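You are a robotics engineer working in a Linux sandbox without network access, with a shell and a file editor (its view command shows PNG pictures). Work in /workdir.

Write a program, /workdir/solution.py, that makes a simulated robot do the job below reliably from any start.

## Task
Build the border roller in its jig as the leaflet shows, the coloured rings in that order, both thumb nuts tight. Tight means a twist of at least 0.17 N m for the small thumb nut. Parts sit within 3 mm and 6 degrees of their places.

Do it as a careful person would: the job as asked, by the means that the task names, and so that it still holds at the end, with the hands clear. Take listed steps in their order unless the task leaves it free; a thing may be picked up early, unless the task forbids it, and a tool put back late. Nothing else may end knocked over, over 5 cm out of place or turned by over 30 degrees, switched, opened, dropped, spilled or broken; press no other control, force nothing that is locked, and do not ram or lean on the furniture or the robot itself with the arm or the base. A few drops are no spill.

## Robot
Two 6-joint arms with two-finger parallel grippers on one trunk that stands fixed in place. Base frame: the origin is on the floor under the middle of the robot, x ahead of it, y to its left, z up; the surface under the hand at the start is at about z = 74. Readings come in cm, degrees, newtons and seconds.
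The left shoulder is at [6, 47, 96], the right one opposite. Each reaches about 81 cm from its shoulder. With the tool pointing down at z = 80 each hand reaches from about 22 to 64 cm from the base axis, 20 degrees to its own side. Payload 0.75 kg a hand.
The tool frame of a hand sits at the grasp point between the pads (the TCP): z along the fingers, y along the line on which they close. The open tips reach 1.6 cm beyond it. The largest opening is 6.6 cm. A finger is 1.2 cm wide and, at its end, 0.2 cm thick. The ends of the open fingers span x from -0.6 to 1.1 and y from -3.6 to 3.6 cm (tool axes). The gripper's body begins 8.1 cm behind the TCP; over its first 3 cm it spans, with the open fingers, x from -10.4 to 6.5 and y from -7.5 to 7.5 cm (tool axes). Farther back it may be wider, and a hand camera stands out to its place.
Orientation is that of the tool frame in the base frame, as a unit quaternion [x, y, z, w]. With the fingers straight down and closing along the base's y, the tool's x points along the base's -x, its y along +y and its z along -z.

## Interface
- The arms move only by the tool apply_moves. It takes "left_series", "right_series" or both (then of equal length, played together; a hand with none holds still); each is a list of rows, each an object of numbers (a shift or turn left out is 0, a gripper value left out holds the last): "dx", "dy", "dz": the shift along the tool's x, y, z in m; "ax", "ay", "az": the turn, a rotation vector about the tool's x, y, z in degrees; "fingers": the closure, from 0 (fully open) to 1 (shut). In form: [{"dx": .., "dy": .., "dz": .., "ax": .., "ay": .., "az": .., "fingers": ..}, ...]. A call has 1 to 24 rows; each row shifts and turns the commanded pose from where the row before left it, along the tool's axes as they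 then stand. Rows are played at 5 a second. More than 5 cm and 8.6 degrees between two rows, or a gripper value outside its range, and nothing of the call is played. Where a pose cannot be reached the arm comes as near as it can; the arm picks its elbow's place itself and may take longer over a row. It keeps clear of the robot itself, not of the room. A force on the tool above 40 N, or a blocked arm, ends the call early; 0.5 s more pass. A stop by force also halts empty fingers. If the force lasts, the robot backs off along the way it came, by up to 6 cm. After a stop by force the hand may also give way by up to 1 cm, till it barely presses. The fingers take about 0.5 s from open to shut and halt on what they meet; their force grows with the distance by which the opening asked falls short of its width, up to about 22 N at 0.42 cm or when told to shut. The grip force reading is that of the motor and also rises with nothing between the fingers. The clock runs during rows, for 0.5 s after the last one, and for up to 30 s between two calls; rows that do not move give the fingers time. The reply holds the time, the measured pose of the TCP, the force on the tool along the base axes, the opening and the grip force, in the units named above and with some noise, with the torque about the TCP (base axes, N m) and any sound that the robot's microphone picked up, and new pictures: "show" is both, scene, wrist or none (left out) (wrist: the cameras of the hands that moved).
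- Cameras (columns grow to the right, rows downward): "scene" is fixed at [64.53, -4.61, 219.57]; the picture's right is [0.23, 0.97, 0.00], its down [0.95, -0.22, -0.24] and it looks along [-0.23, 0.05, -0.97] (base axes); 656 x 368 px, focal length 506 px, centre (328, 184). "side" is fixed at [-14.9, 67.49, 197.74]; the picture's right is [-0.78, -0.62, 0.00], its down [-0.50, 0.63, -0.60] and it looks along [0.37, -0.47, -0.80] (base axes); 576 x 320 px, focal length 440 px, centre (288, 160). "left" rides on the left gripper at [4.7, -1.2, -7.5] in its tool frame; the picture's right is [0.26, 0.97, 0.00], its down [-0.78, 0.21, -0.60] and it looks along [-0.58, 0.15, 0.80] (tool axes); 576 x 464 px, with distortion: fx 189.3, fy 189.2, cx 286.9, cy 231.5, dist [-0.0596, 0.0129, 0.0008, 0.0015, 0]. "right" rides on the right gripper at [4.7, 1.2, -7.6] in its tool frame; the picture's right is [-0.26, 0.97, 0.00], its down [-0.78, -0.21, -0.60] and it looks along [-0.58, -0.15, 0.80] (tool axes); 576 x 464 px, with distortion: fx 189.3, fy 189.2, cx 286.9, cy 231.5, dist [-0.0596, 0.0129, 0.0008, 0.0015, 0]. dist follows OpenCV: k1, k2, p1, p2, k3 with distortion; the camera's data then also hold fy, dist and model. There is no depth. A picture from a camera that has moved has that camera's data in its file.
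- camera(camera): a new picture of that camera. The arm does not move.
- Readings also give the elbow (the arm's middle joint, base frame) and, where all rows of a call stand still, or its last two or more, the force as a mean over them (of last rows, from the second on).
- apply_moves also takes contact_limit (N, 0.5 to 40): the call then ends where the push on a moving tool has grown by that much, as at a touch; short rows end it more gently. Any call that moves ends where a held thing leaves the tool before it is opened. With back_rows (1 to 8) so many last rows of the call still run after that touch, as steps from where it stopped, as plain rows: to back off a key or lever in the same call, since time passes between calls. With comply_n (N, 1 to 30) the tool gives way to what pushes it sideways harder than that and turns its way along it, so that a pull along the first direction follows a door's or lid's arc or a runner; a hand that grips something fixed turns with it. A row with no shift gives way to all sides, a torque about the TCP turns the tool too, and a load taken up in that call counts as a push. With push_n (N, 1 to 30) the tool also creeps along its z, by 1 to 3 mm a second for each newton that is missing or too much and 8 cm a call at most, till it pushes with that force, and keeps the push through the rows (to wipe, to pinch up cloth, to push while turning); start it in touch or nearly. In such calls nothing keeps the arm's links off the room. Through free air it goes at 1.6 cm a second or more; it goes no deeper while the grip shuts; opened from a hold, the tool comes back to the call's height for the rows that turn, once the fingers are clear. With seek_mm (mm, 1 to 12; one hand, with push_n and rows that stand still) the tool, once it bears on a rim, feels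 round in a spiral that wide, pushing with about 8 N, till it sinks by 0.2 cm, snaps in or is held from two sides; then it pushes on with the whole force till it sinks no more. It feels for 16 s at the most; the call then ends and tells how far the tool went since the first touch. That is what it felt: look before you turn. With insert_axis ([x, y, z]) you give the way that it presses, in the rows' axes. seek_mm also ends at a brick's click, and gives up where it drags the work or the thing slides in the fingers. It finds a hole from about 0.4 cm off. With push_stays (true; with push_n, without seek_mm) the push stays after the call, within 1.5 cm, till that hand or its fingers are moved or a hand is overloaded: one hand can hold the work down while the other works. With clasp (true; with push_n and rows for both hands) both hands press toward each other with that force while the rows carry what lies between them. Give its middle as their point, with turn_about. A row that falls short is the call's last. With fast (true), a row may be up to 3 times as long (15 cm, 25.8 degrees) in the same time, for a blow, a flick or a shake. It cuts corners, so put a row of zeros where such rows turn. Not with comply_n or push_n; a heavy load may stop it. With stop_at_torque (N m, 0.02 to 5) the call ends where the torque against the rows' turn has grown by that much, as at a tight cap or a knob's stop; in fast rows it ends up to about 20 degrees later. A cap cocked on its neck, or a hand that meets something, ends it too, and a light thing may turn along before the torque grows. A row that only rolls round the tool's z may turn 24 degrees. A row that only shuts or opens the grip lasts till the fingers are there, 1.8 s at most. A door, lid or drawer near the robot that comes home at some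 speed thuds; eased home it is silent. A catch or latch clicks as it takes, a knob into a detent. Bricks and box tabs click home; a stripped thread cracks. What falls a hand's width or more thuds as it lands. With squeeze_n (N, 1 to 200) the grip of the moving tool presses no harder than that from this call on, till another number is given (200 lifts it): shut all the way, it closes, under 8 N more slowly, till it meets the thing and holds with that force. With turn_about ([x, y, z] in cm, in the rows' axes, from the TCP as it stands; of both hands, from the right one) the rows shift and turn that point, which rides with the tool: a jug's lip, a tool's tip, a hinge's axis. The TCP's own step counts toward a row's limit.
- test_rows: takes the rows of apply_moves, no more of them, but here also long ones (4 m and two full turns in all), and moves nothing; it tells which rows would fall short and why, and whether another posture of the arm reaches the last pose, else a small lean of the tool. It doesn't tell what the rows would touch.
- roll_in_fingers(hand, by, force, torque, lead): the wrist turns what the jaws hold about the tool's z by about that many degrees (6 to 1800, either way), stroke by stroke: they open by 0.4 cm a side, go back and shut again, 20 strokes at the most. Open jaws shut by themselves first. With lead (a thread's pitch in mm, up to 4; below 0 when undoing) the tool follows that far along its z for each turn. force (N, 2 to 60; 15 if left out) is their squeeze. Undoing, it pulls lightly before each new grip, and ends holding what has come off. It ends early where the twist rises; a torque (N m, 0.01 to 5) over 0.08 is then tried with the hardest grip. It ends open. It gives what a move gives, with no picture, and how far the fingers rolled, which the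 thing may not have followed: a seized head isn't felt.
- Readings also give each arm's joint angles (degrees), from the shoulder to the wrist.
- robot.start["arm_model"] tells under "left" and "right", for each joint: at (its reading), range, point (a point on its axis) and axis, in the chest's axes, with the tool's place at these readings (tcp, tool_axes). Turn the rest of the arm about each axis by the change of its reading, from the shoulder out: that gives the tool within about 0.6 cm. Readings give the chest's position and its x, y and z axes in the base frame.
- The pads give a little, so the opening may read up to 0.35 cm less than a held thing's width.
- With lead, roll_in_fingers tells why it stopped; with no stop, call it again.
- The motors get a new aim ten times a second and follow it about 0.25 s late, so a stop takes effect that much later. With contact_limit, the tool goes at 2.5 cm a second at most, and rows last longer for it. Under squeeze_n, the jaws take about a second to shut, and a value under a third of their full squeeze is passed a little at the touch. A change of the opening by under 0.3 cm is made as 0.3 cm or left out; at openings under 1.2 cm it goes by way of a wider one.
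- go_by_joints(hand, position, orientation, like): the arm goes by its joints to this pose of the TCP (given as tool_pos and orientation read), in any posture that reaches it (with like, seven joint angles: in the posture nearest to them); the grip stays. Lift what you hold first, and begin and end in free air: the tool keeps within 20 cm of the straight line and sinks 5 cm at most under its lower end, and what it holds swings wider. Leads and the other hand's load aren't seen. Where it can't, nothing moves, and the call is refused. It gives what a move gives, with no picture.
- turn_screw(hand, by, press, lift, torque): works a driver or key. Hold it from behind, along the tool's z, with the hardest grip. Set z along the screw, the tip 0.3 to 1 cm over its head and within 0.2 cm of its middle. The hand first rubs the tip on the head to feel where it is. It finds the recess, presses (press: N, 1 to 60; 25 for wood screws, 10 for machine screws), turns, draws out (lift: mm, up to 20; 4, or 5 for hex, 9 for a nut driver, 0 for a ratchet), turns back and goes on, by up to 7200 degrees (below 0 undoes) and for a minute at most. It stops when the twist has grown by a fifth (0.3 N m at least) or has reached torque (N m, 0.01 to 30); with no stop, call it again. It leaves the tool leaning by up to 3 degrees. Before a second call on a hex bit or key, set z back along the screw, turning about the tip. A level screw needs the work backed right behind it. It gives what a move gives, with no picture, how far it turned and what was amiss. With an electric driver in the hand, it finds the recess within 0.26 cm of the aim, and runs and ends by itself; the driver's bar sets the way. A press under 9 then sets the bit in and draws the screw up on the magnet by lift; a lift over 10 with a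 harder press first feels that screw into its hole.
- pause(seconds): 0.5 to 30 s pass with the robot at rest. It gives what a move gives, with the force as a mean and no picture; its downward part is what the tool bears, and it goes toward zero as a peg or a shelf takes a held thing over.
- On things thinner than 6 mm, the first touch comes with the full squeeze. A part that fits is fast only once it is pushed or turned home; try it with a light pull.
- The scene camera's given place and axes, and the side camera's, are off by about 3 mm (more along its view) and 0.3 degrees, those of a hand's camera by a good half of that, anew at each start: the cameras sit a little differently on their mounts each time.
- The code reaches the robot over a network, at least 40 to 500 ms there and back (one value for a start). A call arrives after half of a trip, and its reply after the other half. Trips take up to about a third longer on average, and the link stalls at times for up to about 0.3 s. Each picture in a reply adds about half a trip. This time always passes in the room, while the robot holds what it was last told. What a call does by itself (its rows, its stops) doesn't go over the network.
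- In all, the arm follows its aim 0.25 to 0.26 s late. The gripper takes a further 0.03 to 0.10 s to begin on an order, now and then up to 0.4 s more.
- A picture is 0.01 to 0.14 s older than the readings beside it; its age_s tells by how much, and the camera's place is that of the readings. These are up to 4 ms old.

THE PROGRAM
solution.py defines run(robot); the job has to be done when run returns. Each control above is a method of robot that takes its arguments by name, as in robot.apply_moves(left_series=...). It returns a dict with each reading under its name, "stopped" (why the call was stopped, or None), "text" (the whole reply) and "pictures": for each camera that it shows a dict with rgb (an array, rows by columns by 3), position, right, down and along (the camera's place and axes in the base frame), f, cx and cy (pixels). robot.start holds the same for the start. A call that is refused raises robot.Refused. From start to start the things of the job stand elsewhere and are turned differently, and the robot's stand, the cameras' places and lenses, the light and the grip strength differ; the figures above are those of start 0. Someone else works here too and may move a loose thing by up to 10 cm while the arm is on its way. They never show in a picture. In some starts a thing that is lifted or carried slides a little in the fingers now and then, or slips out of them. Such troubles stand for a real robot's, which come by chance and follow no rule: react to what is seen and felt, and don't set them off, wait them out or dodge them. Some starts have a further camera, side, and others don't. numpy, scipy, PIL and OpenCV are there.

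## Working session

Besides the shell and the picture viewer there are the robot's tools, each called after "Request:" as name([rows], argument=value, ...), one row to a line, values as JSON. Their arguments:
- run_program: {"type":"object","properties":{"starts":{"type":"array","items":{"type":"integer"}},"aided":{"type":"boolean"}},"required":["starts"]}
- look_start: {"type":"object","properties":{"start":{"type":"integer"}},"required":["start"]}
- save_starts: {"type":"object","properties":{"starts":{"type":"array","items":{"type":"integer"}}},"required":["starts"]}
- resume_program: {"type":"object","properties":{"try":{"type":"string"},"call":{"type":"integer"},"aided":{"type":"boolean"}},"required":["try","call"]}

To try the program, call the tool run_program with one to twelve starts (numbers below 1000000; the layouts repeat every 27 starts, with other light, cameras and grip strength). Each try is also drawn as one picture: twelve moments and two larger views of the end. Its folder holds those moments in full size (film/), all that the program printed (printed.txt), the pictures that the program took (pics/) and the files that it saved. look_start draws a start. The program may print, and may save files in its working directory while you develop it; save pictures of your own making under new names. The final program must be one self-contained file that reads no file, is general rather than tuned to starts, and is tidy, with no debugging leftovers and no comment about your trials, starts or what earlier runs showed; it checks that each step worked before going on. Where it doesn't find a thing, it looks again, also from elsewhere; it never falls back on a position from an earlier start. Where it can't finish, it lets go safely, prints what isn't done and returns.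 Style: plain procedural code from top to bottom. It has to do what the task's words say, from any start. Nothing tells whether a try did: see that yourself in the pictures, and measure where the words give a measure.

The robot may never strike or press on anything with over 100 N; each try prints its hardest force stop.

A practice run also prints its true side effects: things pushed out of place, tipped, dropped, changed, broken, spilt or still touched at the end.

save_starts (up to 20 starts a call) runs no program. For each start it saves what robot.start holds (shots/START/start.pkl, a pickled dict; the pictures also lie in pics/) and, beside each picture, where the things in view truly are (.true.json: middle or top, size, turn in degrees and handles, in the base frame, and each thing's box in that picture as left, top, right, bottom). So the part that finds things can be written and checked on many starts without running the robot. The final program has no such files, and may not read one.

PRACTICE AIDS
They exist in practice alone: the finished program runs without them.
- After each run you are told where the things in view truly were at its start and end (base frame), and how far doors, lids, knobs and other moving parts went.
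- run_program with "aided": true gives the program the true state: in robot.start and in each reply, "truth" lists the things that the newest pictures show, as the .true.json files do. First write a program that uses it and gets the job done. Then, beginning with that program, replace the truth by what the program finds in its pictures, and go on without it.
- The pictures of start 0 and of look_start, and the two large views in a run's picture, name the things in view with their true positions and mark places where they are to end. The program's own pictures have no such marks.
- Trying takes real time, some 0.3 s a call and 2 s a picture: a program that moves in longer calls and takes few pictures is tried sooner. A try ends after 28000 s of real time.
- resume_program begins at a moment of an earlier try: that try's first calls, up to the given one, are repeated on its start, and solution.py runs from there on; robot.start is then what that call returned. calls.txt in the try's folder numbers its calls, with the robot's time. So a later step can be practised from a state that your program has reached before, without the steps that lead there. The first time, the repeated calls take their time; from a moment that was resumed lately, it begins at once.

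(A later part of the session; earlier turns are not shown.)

View /workdir/v/a.png

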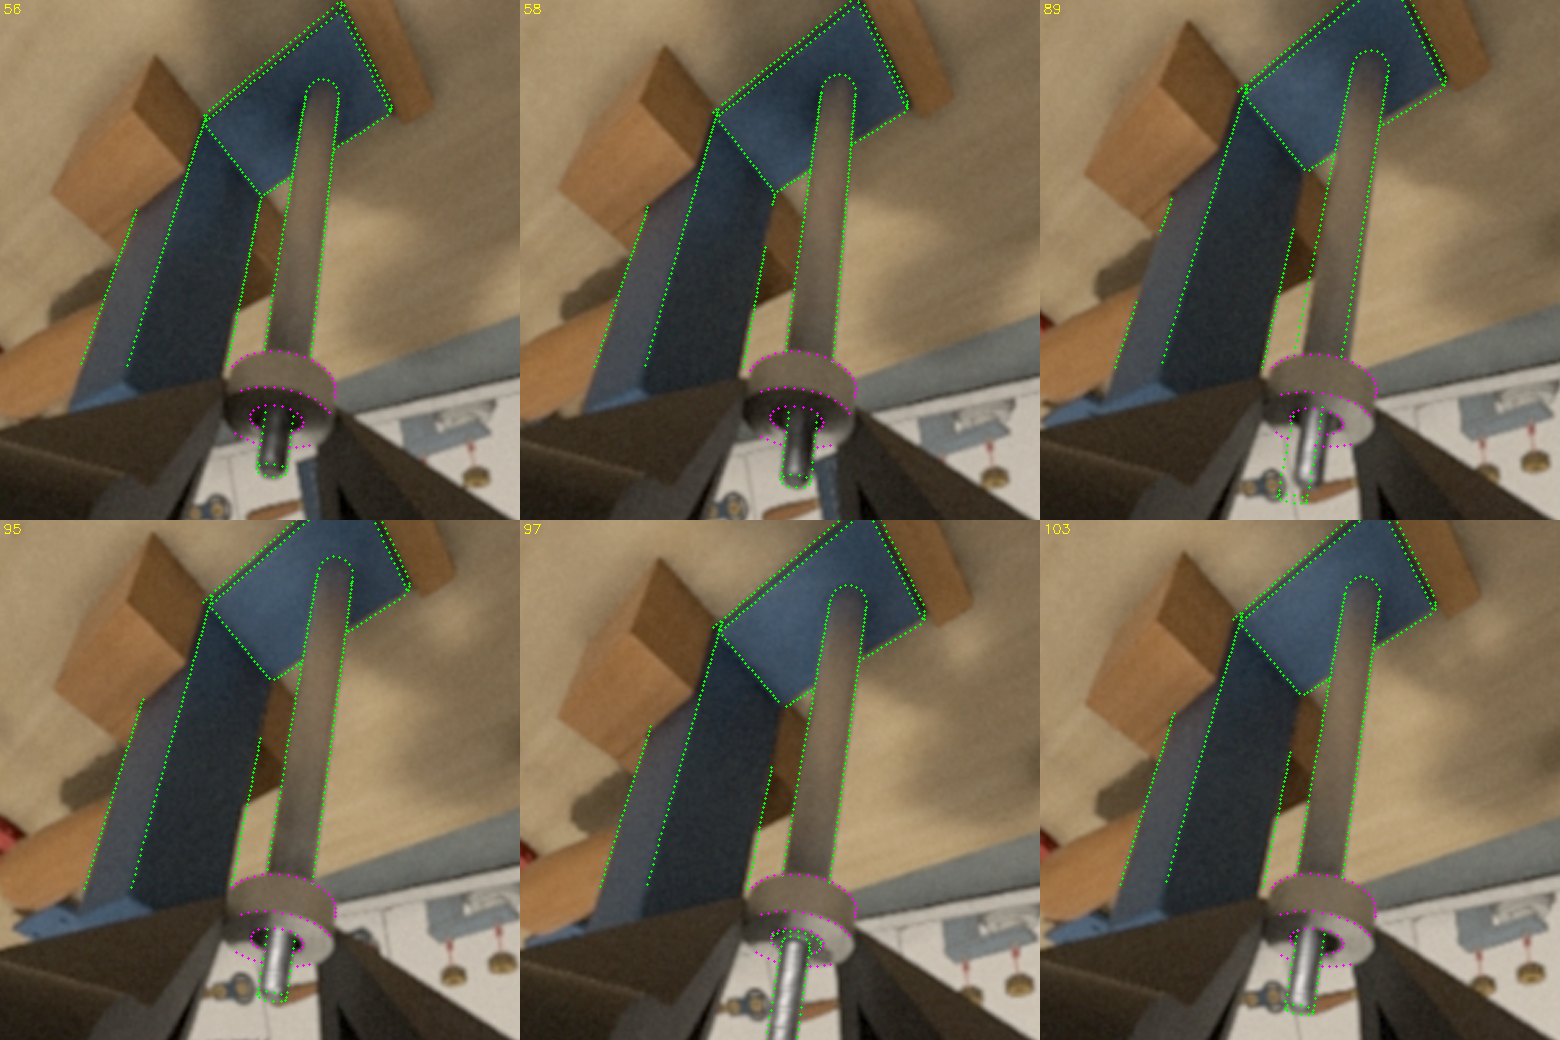

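```bash
cd /workdir && ls && wc -l src/* && cat src/a_kin.py src/b_edge.py
```

```text
__pycache__
build.sh
dev.py
dims.py
ev.py
kin0.py
loc0.pkl
mos.py
off.py
pics
runs
shots
solution.py
src
start0
sv.py
t1.py
t10.py
t11.py
t12.py
t13.py
t14.py
t15.py
t16.py
t17.py
t18.py
t2.py
t3.py
t4.py
t5.py
t6.py
t7.py
t8.py
t9.py
v
  106 src/a_kin.py
  163 src/b_edge.py
  241 src/c_see.py
  115 src/d_arm.py
  209 src/e_move.py
   83 src/f_survey.py
  198 src/g_handle.py
   16 src/h_fit.py
   38 src/x_run.py
   86 src/x_survey.py
   29 src/z_dev.py
 1284 total
import numpy as np
import cv2
from scipy.spatial import ConvexHull
from scipy.spatial.transform import Rotation

EX, EY, EZ = np.eye(3)
SIDE = {'left': 1, 'right': -1}
UPPER_ARM = np.array([5.955, 0.0, 30.0])
FOREARM = 30.0
HAND = 19.99
JOINT_LOW = np.array([-170, -100, 24, -165, 8, -170.0])
JOINT_HIGH = np.array([170, 68, 165, 165, 122, 170.0])
S = {}


# ---------------------------------------------------------------- geometry

def rot(axis, degrees):
    return cv2.Rodrigues(np.asarray(axis, float) * np.radians(degrees))[0]


def rotvec(R):
    return np.degrees(Rotation.from_matrix(R).as_rotvec())


def pose(R=np.eye(3), p=(0, 0, 0)):
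    T = np.eye(4)
    T[:3, :3], T[:3, 3] = R, p
    return T


def inv(T):
    return pose(T[:3, :3].T, -T[:3, :3].T @ T[:3, 3])


def apply(T, points):
    return np.asarray(points, float) @ T[:3, :3].T + T[:3, 3]


def shifted(T, by):
    return pose(T[:3, :3], T[:3, 3] + by)


def unit(v):
    return v / np.maximum(np.linalg.norm(v, axis=-1, keepdims=True), 1e-9)


def wrap(angle, period=360.0):
    return (angle + period / 2) % period - period / 2


def leaning(heading, lean):
    """Tool orientation with level jaws whose fingers lean from straight down toward a heading."""
    return rot(EZ, heading) @ rot(EY, 180 - lean)


def shoulder(hand):
    return np.array([6.0, 47.0 * SIDE[hand], 96.0])


def links(hand, q):
    """Elbow, wrist and tool pose at the joint angles q."""
    s = SIDE[hand]
    R = rot(EZ, -s * q[0]) @ rot(EY, q[1])
    elbow = shoulder(hand) + R @ UPPER_ARM
    R = R @ rot(EY, q[2])
    wrist = elbow + FOREARM * R[:, 2]
    R = R @ rot(EZ, -s * q[3]) @ rot(EY, q[4]) @ rot(EZ, -s * q[5])
    return elbow, wrist, pose(R, wrist + HAND * R[:, 2])


def fk(hand, q):
    return links(hand, q)[2]


def ik(hand, T):
    """Joint angles (elbow up) for a tool pose, or None beyond the arm's length."""
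    s = SIDE[hand]
    w = T[:3, 3] - HAND * T[:3, 2] - shoulder(hand)
    upper = np.linalg.norm(UPPER_ARM)
    crank = np.degrees(np.arctan2(UPPER_ARM[0], UPPER_ARM[2]))
    c = (w @ w - upper ** 2 - FOREARM ** 2) / (2 * upper * FOREARM)
    if abs(c) > 1:
        return None
    bend = np.arccos(c)
    heading = np.degrees(np.arctan2(w[1], w[0]))
    q1 = np.degrees(np.arctan2(np.hypot(w[0], w[1]), w[2]) - np.arctan2(FOREARM * np.sin(bend), upper + FOREARM * c)) - crank
    q2 = np.degrees(bend) + crank
    M = (rot(EZ, heading) @ rot(EY, q1 + q2)).T @ T[:3, :3]
    q3, q4, q5 = np.degrees([np.arctan2(M[1, 2], M[0, 2]), np.arccos(np.clip(M[2, 2], -1, 1)), np.arctan2(M[2, 1], -M[2, 0])])
    return np.array([-s * heading, q1, q2, -s * q3, q4, -s * q5])


def read_joints(hand, reply):
    """Joint angles that fit all the readings of an arm, finer than the rounded angles alone."""
    q0 = np.delete(np.array(reply[hand + '_joint angles'], float), 2)
    R = Rotation.from_quat(reply[hand + '_orientation']).as_matrix()

    def misfit(q):
        elbow, _, T = links(hand, q)
        return np.concatenate([(q - q0) / 0.035, (T[:3, 3] - reply[hand + '_tool_pos']) / 0.007,
                               (elbow - reply[hand + '_elbow']) / 0.012, rotvec(T[:3, :3] @ R.T) / 0.07])
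    r = misfit(q0)
    J = np.stack([(misfit(q0 + 0.01 * e) - r) / 0.01 for e in np.eye(6)], 1)
    return q0 - np.linalg.lstsq(J, r, rcond=None)[0]


# ---------------------------------------------------------------- cameras

def camera_pose(picture):
    u, _, vt = np.linalg.svd(np.stack([picture['right'], picture['down'], picture['along']], 1))
    return pose(u @ vt, picture['position'])


def to_pixels(view, c):
    """Pixels of points given in the camera's axes."""
    z = np.maximum(c[..., 2], 0.05)
    x, y = c[..., 0] / z, c[..., 1] / z
    k1, k2, p1, p2, k3 = view['dist']
    r = np.minimum(x * x + y * y, 9.0)
    g = 1 + r * (k1 + r * (k2 + r * k3))
    x, y = x * g + 2 * p1 * x * y + p2 * (r + 2 * x * x), y * g + p1 * (r + 2 * y * y) + 2 * p2 * x * y
    return np.stack([x * view['K'][0, 0] + view['K'][0, 2], y * view['K'][1, 1] + view['K'][1, 2]], -1)


def project(view, points):
    return to_pixels(view, apply(inv(view['T']), points))


def in_picture(view, c, margin=4):
    uv = to_pixels(view, c)
    h, w = view['rgb'].shape[:2]
    inside = (uv[..., 0] > margin) & (uv[..., 0] < w - 1 - margin) & (uv[..., 1] > margin) & (uv[..., 1] < h - 1 - margin)
    return inside & (c[..., 2] > 1) & (np.hypot(c[..., 0], c[..., 1]) < 2.2 * c[..., 2])


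def make_view(picture, T):
    K = np.array([[picture['f'], 0, picture['cx']], [0, picture.get('fy', picture['f']), picture['cy']], [0, 0, 1.0]])
    rgb = np.asarray(picture['rgb'])[..., :3]
    return {'rgb': rgb, 'img': cv2.GaussianBlur(rgb.astype(np.float32), (0, 0), 0.6), 'K': K, 'T': T,
            'dist': np.array(picture.get('dist', np.zeros(5)), float), 'fingers': []}


# ---------------------------------------------------------------- shapes and their edges

def box(x, y, z, hole=False):
    """An upright box from its ranges in x, y and z."""
    r = np.array([x, y, z], float)
    return {'round': False, 'hole': hole, 'centre': r.mean(1), 'half': (r[:, 1] - r[:, 0]) / 2}


def cylinder(radius, z, at=(0, 0), hole=False):
    return {'round': True, 'hole': hole, 'centre': np.array([at[0], at[1], (z[0] + z[1]) / 2]),
            'half': np.array([radius, radius, (z[1] - z[0]) / 2])}


def crossing(shape, start, way, grow):
    """From where to where the lines start + t * way run inside a shape that is grown by a margin."""
    o, half = start - shape['centre'], shape['half'] + grow
    way = np.where(np.abs(way) < 1e-9, 1e-9, way)
    a, b = (-half - o) / way, (half - o) / way
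    t0, t1 = np.minimum(a, b), np.maximum(a, b)
    if not shape['round']:
        return t0.max(1), t1.min(1)
    A, B = (way[:, :2] ** 2).sum(1), (o[:, :2] * way[:, :2]).sum(1)
    disc = B * B - A * ((o[:, :2] ** 2).sum(1) - half[0] ** 2)
    root = np.sqrt(np.maximum(disc, 0))
    return np.maximum((-B - root) / A, t0[:, 2]), np.where(disc > 0, np.minimum((-B + root) / A, t1[:, 2]), -1e9)


def blocked(shapes, points, eye, grow):
    """Which lines of sight from points to the eye a body hides; all in the body's axes."""
    way = eye - points
    holes = [crossing(s, points, way, 0.02) for s in shapes if s['hole']] if grow < 0 else []
    hidden = np.zeros(len(points), bool)
    for shape in shapes:
        if not shape['hole']:
            t0, t1 = crossing(shape, points, way, grow)
            t0, t1 = np.maximum(t0, 0), np.minimum(t1, 1)
            hit = t1 > t0
            for h0, h1 in holes:
                hit &= ~((h0 <= t0) & (h1 >= t1))
            hidden |= hit
    return hidden


def behind_fingers(view, c):
    """Which points, given in the camera's axes, the fingers of its hand hide."""
    hidden = np.zeros(len(c), bool)
    for planes in view['fingers']:
        slope = c @ planes[:, :3].T
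        t = -planes[:, 3] / np.where(np.abs(slope) < 1e-9, 1e-9, slope)
        hidden |= np.where(slope < 0, t, 0).max(1) < np.where(slope > 0, t, 1).min(1).clip(max=1)
    return hidden


def outline(shapes, eye, spacing):
    """Points and directions along all edges of a body as an eye would meet them."""
    points, ways = [], []

    def line(a, b):
        length = np.linalg.norm(b - a)
        end = min(0.3, 0.8 * spacing / length)
        t = np.linspace(end, 1 - end, int(np.clip(length / spacing, 1, 60)))
        points.append(a + t[:, None] * (b - a))
        ways.append(np.tile((b - a) / length, (len(t), 1)))
    for shape in shapes:
        c, h = shape['centre'], shape['half']
        if shape['round']:
            a = np.linspace(0, 2 * np.pi, int(np.clip(2 * np.pi * h[0] / spacing, 10, 90)), endpoint=False)
            for z in (-h[2], h[2]):
                points.append(c + np.c_[h[0] * np.cos(a), h[0] * np.sin(a), np.full(len(a), z)])
                ways.append(np.c_[-np.sin(a), np.cos(a), 0 * a])
            d = (eye - c)[:2]
            if not shape['hole'] and np.linalg.norm(d) > 1.05 * h[0]:
                for a in np.arctan2(d[1], d[0]) + np.array([-1, 1]) * np.arccos(h[0] / np.linalg.norm(d)):
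                    rim = c + h[0] * np.array([np.cos(a), np.sin(a), 0])
                    line(rim - h[2] * EZ, rim + h[2] * EZ)
        else:
            for k in range(3):
                for a, b in ((1, 1), (1, -1), (-1, 1), (-1, -1)):
                    middle = c + np.roll([0, a, b], k) * h
                    line(middle - h * np.eye(3)[k], middle + h * np.eye(3)[k])
    return np.concatenate(points), np.concatenate(ways)


def visible_edges(view, shapes, Z, others=(), pixels=3.0):
    """Edge points of a body at the pose Z in the camera's axes that the camera sees: points, pixels, normals."""
    eye = inv(Z)[:3, 3]
    nearest = min(np.linalg.norm(eye - s['centre']) for s in shapes)
    points, ways = outline(shapes, eye, pixels * nearest / view['K'][0, 0])
    c = apply(Z, points)
    seen = in_picture(view, c) & ~blocked(shapes, points, eye, -0.015) & ~behind_fingers(view, c)
    for other, at in others:
        back = inv(at)
        seen &= ~blocked(other, apply(back, c), back[:3, 3], -0.015)
    points, ways, c = points[seen], ways[seen], c[seen]
    uv = to_pixels(view, c)
    along = unit(to_pixels(view, c + 0.01 * ways @ Z[:3, :3].T) - uv)
    return points, uv, along[:, ::-1] * [1, -1]


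def contrast_profiles(view, uv, normals, reach):
    """Strength of the colour step across each edge point, at offsets of half a pixel."""
    offsets = np.arange(-reach - 1, reach + 1.01, 0.5)
    along = normals[:, ::-1] * [1, -1]
    colour = 0
    for t in (-1, 0, 1):
        at = (uv[:, None] + offsets[None, :, None] * normals[:, None] + t * along[:, None]).astype(np.float32)
        colour = colour + cv2.remap(view['img'], at[..., 0], at[..., 1], cv2.INTER_CUBIC, borderMode=cv2.BORDER_REPLICATE) / 3
    step = colour[:, 2:] - colour[:, :-2]
    grey = step.mean(-1, keepdims=True)
    return offsets[1:-1], np.linalg.norm(grey + 2 * (step - grey), axis=-1)


def find_edges(view, uv, normals, reach):
    """Offset of the likeliest edge along each normal, and how far it can be trusted."""
    offsets, strength = contrast_profiles(view, uv, normals, reach)
    peak = (strength[:, 1:-1] >= strength[:, :-2]) & (strength[:, 1:-1] > strength[:, 2:])
    merit = np.sqrt(strength[:, 1:-1]) * np.exp(-0.5 * (offsets[1:-1] / (0.7 * reach)) ** 2) * peak
    i, k = np.argmax(merit, 1) + 1, np.arange(len(uv))
    a, b, c = strength[k, i - 1], strength[k, i], strength[k, i + 1]
    offset = offsets[i] + 0.5 * np.clip(0.5 * (a - c) / np.minimum(a - 2 * b + c, -1e-6), -1, 1)
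    gap = uv[None] - uv[:, None]
    across = np.abs(np.einsum('ijk,ik->ij', gap, normals))
    beside = np.abs(np.einsum('ijk,ik->ij', gap, normals[:, ::-1] * [1, -1]))
    crowded = ((across > 0.7) & (across < 2.8) & (beside < 2.0) & (np.abs(normals @ normals.T) > 0.8)).any(1)
    return offset, peak.any(1) * b ** 2 / (b ** 2 + 25) * np.where(crowded, 0.08, 1.0)
```

```bash
cd /workdir && cat src/c_see.py src/d_arm.py
```

```text
# ---------------------------------------------------------------- the things of the job

def wheel(radius, height, tone, count):
    shapes = [cylinder(radius, (0, height)), box((-1.045, 1.045), (-1.045, 1.045), (0, height), hole=True)]
    return {'shapes': shapes, 'radius': radius, 'height': height, 'hole': 1.3, 'width': 2 * radius, 'period': 90, 'tone': tone, 'count': count}


def collar(radius, height, bore, tone):
    shapes = [cylinder(radius, (0, height)), cylinder(bore, (0, height), hole=True)]
    return {'shapes': shapes, 'radius': radius, 'height': height, 'hole': bore, 'width': 2 * radius, 'period': 0, 'tone': tone, 'count': 2}


# A tone is the darkest and the brightest level, red over green, blue over green and the spread of these two,
# all as logarithms and measured against the wood of the board.
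STEEL = (-0.7, 0.8, -0.12, 0.22, 0.10)
KINDS = {
    'bush': collar(1.1, 0.8, 0.525, (0.05, 1.5, -0.14, 0.23, 0.11)),
    'black ring': wheel(2.71, 0.8, (-2.2, -0.6, -0.12, 0.23, 0.12), 2),
    'red ring': wheel(2.65, 1.0, (-2.5, 0.0, 0.80, 0.10, 0.28), 2),
    'yellow ring': wheel(2.65, 1.0, (-0.9, 0.8, 0.04, -0.75, 0.22), 2),
    'green ring': wheel(2.65, 1.6, (-2.0, 0.2, -0.58, -0.25, 0.20), 1),
    'core': {'shapes': [cylinder(2.2, (0, 0.5)), box((-1, 1), (-1, 1), (0.5, 8.5)), cylinder(0.525, (0, 8.5), hole=True)],
             'radius': 2.2, 'height': 0.5, 'hole': 0.0, 'width': 2.0, 'period': 90, 'tone': STEEL, 'count': 1},
    'end disc': wheel(2.2, 0.8, STEEL, 1),
    'side plate': {'shapes': [box((-1.5, 1.5), (-3.8, 3.8), (0, 0.6))] + [cylinder(0.355, (0, 0.6), (0, y), hole=True) for y in (-2.37, 2.37)],
                   'radius': 1.7, 'height': 0.6, 'hole': 0.0, 'width': 3.0, 'period': 180, 'tone': (-1.8, 0.2, -0.55, 0.60, 0.17), 'count': 1},
    'nut': collar(1.18, 1.4, 0.31, (-1.2, 1.0, 0.06, -0.50, 0.18)),
}
# The board and its jig, from the middle of the board's top; the frame, from the foot of its axle.
BOARD_HALF = np.array([16.0, 40.0])
BOARD_THICK = 0.9
BOARD = [box((-16, 16), (-40, 40), (-BOARD_THICK, 0))]
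JIG = [box((-0.07, 1.96), (-3.6, 0.57), (0, 3.17)), box((5.04, 7.07), (-3.6, 0.57), (0, 3.17)),
       box((1.96, 5.04), (-3.6, -1.9), (0, 3.17)), box((1.32, 5.68), (5.78, 6.78), (0, 0.52))]
FRAME_IN_JIG = pose(rot(EX, 1.4), (3.5, 4.19, 0.15))
PLATE_REST = 0.8
BASE = 0.58
SHOULDER = 10.8
THREAD_TOP = 13.1
STUD = (0, -4.75)
FRAME = [box((-1.49, 1.49), (-5.99, -3.52), (0, SHOULDER)), box((-1.49, 1.49), (-3.52, 1.5), (0, BASE)), cylinder(0.495, (BASE, SHOULDER)),
         cylinder(0.28, (SHOULDER, THREAD_TOP)), cylinder(0.28, (SHOULDER, THREAD_TOP), STUD)]
HANDLE = [box((-1.3, 1.3), (-17, -6), (4.6, 7.2))]


def resting(kind, xy, yaw, tipped=False):
    """Pose of a part that lies at a place: on the board, on the table, or tipped over the board's edge."""
    local = apply(inv(S['board']), [xy[0], xy[1], 0])[:2]
    k = int(np.argmax(np.abs(local) - BOARD_HALF))
    beyond, radius = abs(local[k]) - BOARD_HALF[k], KINDS[kind]['radius']
    R, z = rot(EZ, yaw), S['board'][2, 3] - BOARD_THICK * (beyond > 0)
    if tipped:
        slope = min(BOARD_THICK / (radius + max(beyond, 0.15)), 0.8)
        R = rot(np.cross(EZ, S['board'][:3, k] * np.sign(local[k])), np.degrees(np.arcsin(slope))) @ R
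        z = S['board'][2, 3] - BOARD_THICK + radius * slope
    return pose(R, (xy[0], xy[1], z))


def overhang(xy):
    return np.max(np.abs(apply(inv(S['board']), [xy[0], xy[1], 0])[:2]) - BOARD_HALF)


def bodies(but=None):
    """Shapes and poses of everything on the board that may hide or hinder."""
    return ([(JIG, S['board']), (FRAME + HANDLE, S['frame'])]
            + [(KINDS[p['kind']]['shapes'], p['T']) for p in S['parts'] if p is not but and p['state'] in ('loose', 'fitted')])


# ---------------------------------------------------------------- fitting shapes to pictures

def nudged(T, step):
    return pose(rot(step[3:], 1) @ T[:3, :3], T[:3, 3] + step[:3])


def between(A, B):
    return np.r_[B[:3, 3] - A[:3, 3], rotvec(B[:3, :3] @ A[:3, :3].T)]


def slopes(view, points, uv, normals, centre):
    """Pixels by which edge points move along their normals as their body shifts and turns about a centre."""
    slope = np.stack([((project(view, points + 0.01 * e) - uv) * normals).sum(1) / 0.01 for e in np.eye(3)], 1)
    return np.c_[slope, np.radians(np.cross(points - centre, slope))]


def edges_of(view, shapes, T, others):
    back = inv(view['T'])
    near = [(s, back @ at) for s, at in others if s is not shapes]
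    points, uv, normals = visible_edges(view, shapes, back @ T, near)
    return apply(T, points), uv, normals


def edge_misfits(view, shapes, T, others, reach):
    points, uv, normals = edges_of(view, shapes, T, others)
    if len(uv) < 4:
        return np.zeros((0, 6)), np.zeros(0), np.zeros(0)
    return (slopes(view, points, uv, normals, T[:3, 3]),) + find_edges(view, uv, normals, reach)


def robust_step(J, offset, weight, gone, spread, reach):
    """The step that best closes the offsets, with outliers played down and a pull back to the first guess."""
    step = np.zeros(J.shape[1])
    for scale in (1.0, 0.6, 0.4, 0.25, 0.25, 0.25):
        w = 2 * weight / (1 + ((offset - J @ step) / (scale * reach)) ** 2)
        step = np.linalg.solve(J.T * w @ J + np.diag(1 / spread ** 2), J.T @ (w * offset) - gone / spread ** 2)
    return step


def fit(views, shapes, T, spread, others=(), reaches=(4, 3, 2, 2), guess=None):
    """Pose of a body fitted to its edges, and the share of those edges that were found."""
    guess, match = T if guess is None else guess, 0.0
    for reach in reaches:
        J, offset, weight = map(np.concatenate, zip(*[edge_misfits(view, shapes, T, others, reach) for view in views]))
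        step = robust_step(J, offset, weight, between(guess, T), np.array(spread, float), reach)
        T = nudged(T, step)
        match = (weight * np.exp(-0.5 * ((offset - J @ step) / 0.6) ** 2)).sum() / (len(weight) + 8)
    return T, match


def best_shift(views, shapes, T, steps, others=()):
    """The step, out of many small ones, that lays a body's edges on most edges of the pictures, and its score."""
    total, count = np.zeros(len(steps)), 8
    for view in views:
        points, uv, normals = edges_of(view, shapes, T, others)
        if len(uv):
            J = slopes(view, points, uv, normals, T[:3, 3])
            moves = steps @ J.T
            offsets, strength = contrast_profiles(view, uv, normals, int(min(np.abs(moves).max(), 25)) + 1)
            merit = strength / (strength + 12)
            merit = merit - merit.mean(1, keepdims=True)
            at = np.clip(np.rint((moves - offsets[0]) * 2).astype(int), 0, len(offsets) - 1)
            total += merit[np.arange(len(uv)), at].sum(1)
            count += len(uv)
    return nudged(T, steps[np.argmax(total)]), total.max() / count


def shifts(reach, step, heights=(0,)):
    span = np.arange(-reach, reach + step / 2, step)
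    return np.array([(x, y, z, 0, 0, 0) for x in span for y in span for z in heights], float)


def fit_loose(views, kind, xy, others, reach=0.6):
    """Pose of a loose part that lies near a place, however it is turned, and how well it matches."""
    info, beyond, fits = KINDS[kind], overhang(xy), []
    for tipped in [False] + [True] * bool(-0.6 < beyond < info['radius']):
        starts = [resting(kind, xy, yaw, tipped) for yaw in np.arange(0, max(info['period'], 1), 10)]
        heights = (0, PLATE_REST) if kind == 'side plate' else (0, BOARD_THICK * np.sign(beyond)) if abs(beyond) < 0.6 and not tipped else (0,)
        T = max((best_shift(views, info['shapes'], T, shifts(reach, reach / 5, heights), others) for T in starts), key=lambda b: b[1])[0]
        tilt = 4.0 if tipped else 0.3
        fits.append(fit(views, info['shapes'], T, (0.5, 0.5, 0.15, tilt, tilt, 10), others, (3, 2, 2)))
    return max(fits, key=lambda f: f[1])


# ---------------------------------------------------------------- finding things by their colour

def sample(view, points):
    """Logarithms of the colours at points, and which of the points the camera sees past its fingers."""
    c = apply(inv(view['T']), points.reshape(-1, 3))
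    seen = in_picture(view, c, 1)
    seen[seen] = ~behind_fingers(view, c[seen])
    uv = to_pixels(view, c).reshape(points.shape[:2] + (2,)).astype(np.float32)
    return np.log(cv2.remap(view['img'], uv[..., 0], uv[..., 1], cv2.INTER_LINEAR) + 3), seen.reshape(points.shape[:2])


def lattice(T, half, step):
    x, y = np.meshgrid(np.arange(-half[0], half[0] + 1e-6, step), np.arange(-half[1], half[1] + 1e-6, step), indexing='ij')
    return apply(T, np.stack([x, y, 0 * x], -1))


def wood_colour(view):
    colour, seen = sample(view, lattice(S['board'], BOARD_HALF - 2, 1.0))
    colour = colour[seen] if seen.any() else colour.reshape(-1, 3)
    return np.median(colour[colour[:, 0] >= np.percentile(colour[:, 0], 40)], 0)


def likeness(colour, tone):
    dark, bright, red, blue, spread = tone
    level = colour[..., 1]
    hue = ((colour[..., 0] - level - red) ** 2 + (colour[..., 2] - level - blue) ** 2) / spread ** 2
    return np.exp(-0.5 * (hue + ((level - np.clip(level, dark, bright)) / 0.15) ** 2))


def find_board(view, table):
    """Pose of the board: the rectangle of its size that is warmest in colour against its surroundings."""
    step, band = 0.4, 4
    inner = np.ones(np.rint(2 * BOARD_HALF / step).astype(int), np.float32)
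    inner[band:-band, band:-band] = 0
    pattern = np.pad(inner, band, constant_values=-inner.sum() / (2 * band * (sum(inner.shape) + 2 * band)))
    best = (0, None)
    for yaw in np.arange(-30, 30.1, 0.5):
        points = lattice(pose(rot(EZ, yaw), (46, 0, table + BOARD_THICK)), (40, 70), step)
        colour, seen = sample(view, points)
        warmth = seen * np.clip((np.exp(colour[..., 0]) - np.exp(colour[..., 2])) / 45, 0, 1)
        score = cv2.matchTemplate(warmth.astype(np.float32), pattern, cv2.TM_CCORR) / inner.sum()
        i, j = np.unravel_index(np.argmax(score), score.shape)
        if score[i, j] > best[0]:
            best = (score[i, j], pose(rot(EZ, yaw), (points[i, j] + points[i + len(pattern) - 1, j + pattern.shape[1] - 1]) / 2))
    return best[1] if best[0] > 0.25 else None


def colour_spots(views, kind):
    """Places, best first, where the pictures show a patch of a part's colour and size."""
    info, step = KINDS[kind], 0.25
    points = lattice(S['board'], BOARD_HALF + 13, step)
    off_board = (np.abs(apply(inv(S['board']), points)[..., :2]) > BOARD_HALF + 0.5).any(-1)
    points[..., 2] += 0.8 * info['height'] + PLATE_REST * (kind == 'side plate') - BOARD_THICK * off_board
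    r = np.linalg.norm(lattice(np.eye(4), (5.5, 5.5), step), axis=-1)
    gap = 4.0 if kind == 'side plate' else info['radius'] + 0.45
    inside = ((r > info['hole']) & (r < info['radius'] - 0.1)).astype(np.float32)
    around = ((r > gap) & (r < gap + 0.9)).astype(np.float32)
    total, count = 0, 1e-3
    for view in views:
        colour, seen = sample(view, points)
        eye = view['T'][:3, 3]
        seen[seen] = ~blocked(FRAME + HANDLE, apply(inv(S['frame']), points[seen]), apply(inv(S['frame']), eye), 0.25)
        like, seen = (likeness(colour - wood_colour(view), info['tone']) * seen).astype(np.float32), seen.astype(np.float32)
        means = [cv2.filter2D(like, -1, k) / (cv2.filter2D(seen, -1, k) + 1) for k in (inside, around)]
        ray = eye - points
        sharpness = np.minimum(view['K'][0, 0] * ray[..., 2] / (ray ** 2).sum(-1) / 5, 1.5) * unit(ray)[..., 2]
        weight = sharpness ** 2 * np.clip(cv2.filter2D(seen, -1, inside / inside.sum()) * 2 - 1, 0, 1)
        total, count = total + weight * (means[0] - means[1]), count + weight
    score, spots = total / (count + 0.05), []
    score[(np.abs(apply(inv(S['frame']), points)[..., :2] - (0, -2.2)) < (2.5, 5)).all(-1)] = 0
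    while len(spots) < 7 and score.max() > 0.1:
        at = points.reshape(-1, 3)[np.argmax(score)]
        spots.append((at[:2], score.max()))
        score[np.linalg.norm(points - at, axis=-1) < gap + 1] = 0
    return spots


def find_parts(views, kind, others):
    """Poses of the likely parts of a kind with their merit, best first, judged by colour and by edges."""
    found = []
    for xy, colour in colour_spots(views, kind):
        at = np.r_[xy, S['board'][2, 3]]
        close = [v for v in views if sample(v, at[None, None])[1][0, 0]]
        close = sorted(close, key=lambda v: np.linalg.norm(v['T'][:3, 3] - at) / v['K'][0, 0])[:3]
        if close:
            T, match = fit_loose(close, kind, xy, others, 1.5 if kind in ('core', 'side plate') else 0.6)
            found.append((T, np.sqrt(colour) * match))
    return sorted(found, key=lambda f: -f[1])

# ---------------------------------------------------------------- the arms' errors

# Joint offsets (6), bending of shoulder, elbow and wrist (3), shift and turn of the arm's stand (6) and of its camera (6).
ERROR_SPREAD = np.array([2.5] * 6 + [0.3] * 3 + [1.0, 1.0, 0.6, 0.4, 0.4, 0.6] + [0.15] * 3 + [0.25] * 3)
FINGER = np.array([(x, y, z) for x, z, thick in [(-0.3, 1.75, 0.4), (1.0, 1.75, 0.4), (3.2, -5.2, 2.5), (3.2, -8, 2.5), (-1.3, -8, 2.5), (-1.3, -5.8, 2.5)]
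                   for y in (-0.1, thick)])


def levers(hand, q):
    """How far elbow, wrist and tool stand out from the shoulder."""
    elbow, wrist, T = links(hand, q)
    out = unit((wrist - shoulder(hand)) * [1, 1, 0])
    return (np.array([elbow, wrist, T[:3, 3]]) - shoulder(hand)) @ out


def bending(hand, q, errors):
    elbow, wrist, tool = levers(hand, q)
    return errors[:6] + np.array([0, errors[6] * (wrist - 45), errors[7] * (wrist - elbow - 25), 0, errors[8] * (tool - wrist), 0]) / 10


def stand(hand, errors):
    R = rot(errors[12:15], 1)
    return pose(R, shoulder(hand) + errors[9:12] - R @ shoulder(hand))


def tool_pose(hand, q=None, errors=None):
    """Where the tool truly is at the joint readings q."""
    q = S[hand]['q'] if q is None else q
    errors = S[hand]['errors'] if errors is None else errors
    return stand(hand, errors) @ fk(hand, q + bending(hand, q, errors))


def joints_for(hand, T):
    """Joint readings at which the tool truly has a pose, or None out of reach."""
    errors = S[hand]['errors']
    true = ik(hand, inv(stand(hand, errors)) @ T)
    if true is None:
        return None
    q = true - bending(hand, true - errors[:6], errors)
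    q = true - bending(hand, q, errors)
    return q if np.all(q > JOINT_LOW) and np.all(q < JOINT_HIGH) else None


def eye_pose(view, errors):
    return tool_pose(view['hand'], view['q'], errors) @ nudged(view['mount'], errors[15:])


def hand_view(hand, reply):
    picture, q = reply['pictures'][hand], read_joints(hand, reply)
    view = make_view(picture, None)
    view.update(hand=hand, q=q, mount=inv(fk(hand, q)) @ camera_pose(picture), width=reply[hand + '_width'])
    view['T'] = eye_pose(view, S[hand]['errors'])
    back = inv(view['T']) @ tool_pose(hand, q)
    view['fingers'] = [ConvexHull(apply(back, (FINGER + [0, view['width'] / 2, 0]) * [1, s, 1])).equations for s in (1, -1)]
    return view


def rim_misfits(view, reach):
    """Offsets of the board's outline, found from afar as the step from wood to something else."""
    corners = BOARD_HALF * [[1, 1], [-1, 1], [-1, -1], [1, -1], [1, 1]]
    flat = np.concatenate([np.linspace(a, b, int(np.linalg.norm(b - a)))[1:-1] for a, b in zip(corners, corners[1:])])
    outward = np.c_[np.sign(flat) * (np.abs(flat) >= BOARD_HALF), np.zeros(len(flat))]
    points = apply(S['board'], np.c_[flat, np.zeros(len(flat))])
    seen = sample(view, points[None])[1][0] & (np.linalg.norm(points - view['T'][:3, 3], axis=1) < 60)
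    if seen.sum() < 4:
        return np.zeros((0, 6)), np.zeros(0), np.zeros(0)
    points, outward = points[seen], outward[seen] @ S['board'][:3, :3].T
    uv = project(view, points)
    normals = unit(project(view, points + 0.01 * np.cross(EZ, outward)) - uv)[:, ::-1] * [1, -1]
    normals *= np.sign(((project(view, points + 0.01 * outward) - uv) * normals).sum(1))[:, None]
    offsets = np.arange(-reach - 5, reach + 6)
    at = (uv[:, None] + offsets[None, :, None] * normals[:, None]).astype(np.float32)
    colour = np.log(cv2.remap(view['img'], at[..., 0], at[..., 1], cv2.INTER_LINEAR) + 3) - wood_colour(view)
    wood = likeness(colour, (-1.2, 0.5, 0, 0, 0.12))
    other = (1 - wood) * (colour[..., 1] > -1.3)
    step = np.stack([wood[:, k - 5:k].mean(1) * other[:, k + 1:k + 6].mean(1) for k in range(5, len(offsets) - 5)], 1)
    return slopes(view, points, uv, normals, S['board'][:3, 3]), offsets[5 + np.argmax(step, 1)], step.max(1) ** 2


def calibrate(hand, views, things, reaches):
    """Fits the arm's errors, and the poses of things (shapes, pose, spread), to its camera's pictures."""
    count = len(ERROR_SPREAD)
    poses = [T for _, T, _ in things]
    spread = np.concatenate([ERROR_SPREAD] + [s for _, _, s in things] + [[0.05] * 3 + [0.12] * 3] * len(views))
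    slack = np.zeros((len(views), 6))
    match = 0.0
    for reach in reaches:
        errors, rows = S[hand]['errors'], []
        for k, view in enumerate(views):
            eye = eye_pose(view, errors)
            view['T'] = nudged(eye, slack[k])
            lever = np.stack([between(eye, eye_pose(view, errors + 0.01 * e)) / 0.01 for e in np.eye(count)], 1)
            others = [(shapes, T) for (shapes, _, _), T in zip(things, poses)] + [(HANDLE, S['frame'])]
            seen = [(None, S['board'], rim_misfits(view, reach))] if not things else [
                (i, T, edge_misfits(view, things[i][0], T, others, reach)) for i, T in enumerate(poses)
                if np.linalg.norm(T[:3, 3] - eye[:3, 3]) < 45 or things[i][0] is BOARD]
            for i, T, (J, offset, weight) in seen:
                by_eye = -np.c_[J[:, :3], J[:, 3:] + np.radians(np.cross(T[:3, 3] - eye[:3, 3], J[:, :3]))]
                row = np.zeros((len(J), len(spread)))
                row[:, :count] = by_eye @ lever
                row[:, count + 6 * (len(things) + k):][:, :6] = by_eye
                if i is not None:
                    row[:, count + 6 * i:][:, :6] = J
                rows.append((row, offset, weight))
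        J, offset, weight = map(np.concatenate, zip(*rows))
        gone = np.concatenate([errors] + [between(first, T) for (_, first, _), T in zip(things, poses)] + list(slack))
        step = robust_step(J, offset, weight / max(1, reach / 3) ** 2, gone, spread, reach)
        S[hand]['errors'] = errors + step[:count]
        poses = [nudged(T, s) for T, s in zip(poses, step[count:].reshape(-1, 6))]
        slack += step[count:].reshape(-1, 6)[len(things):]
        match = (weight * (np.abs(offset - J @ step) < 0.4 * reach)).sum() / (weight.sum() + 10)
    for k, view in enumerate(views):
        view['T'] = nudged(eye_pose(view, S[hand]['errors']), slack[k])
    return poses, match
```

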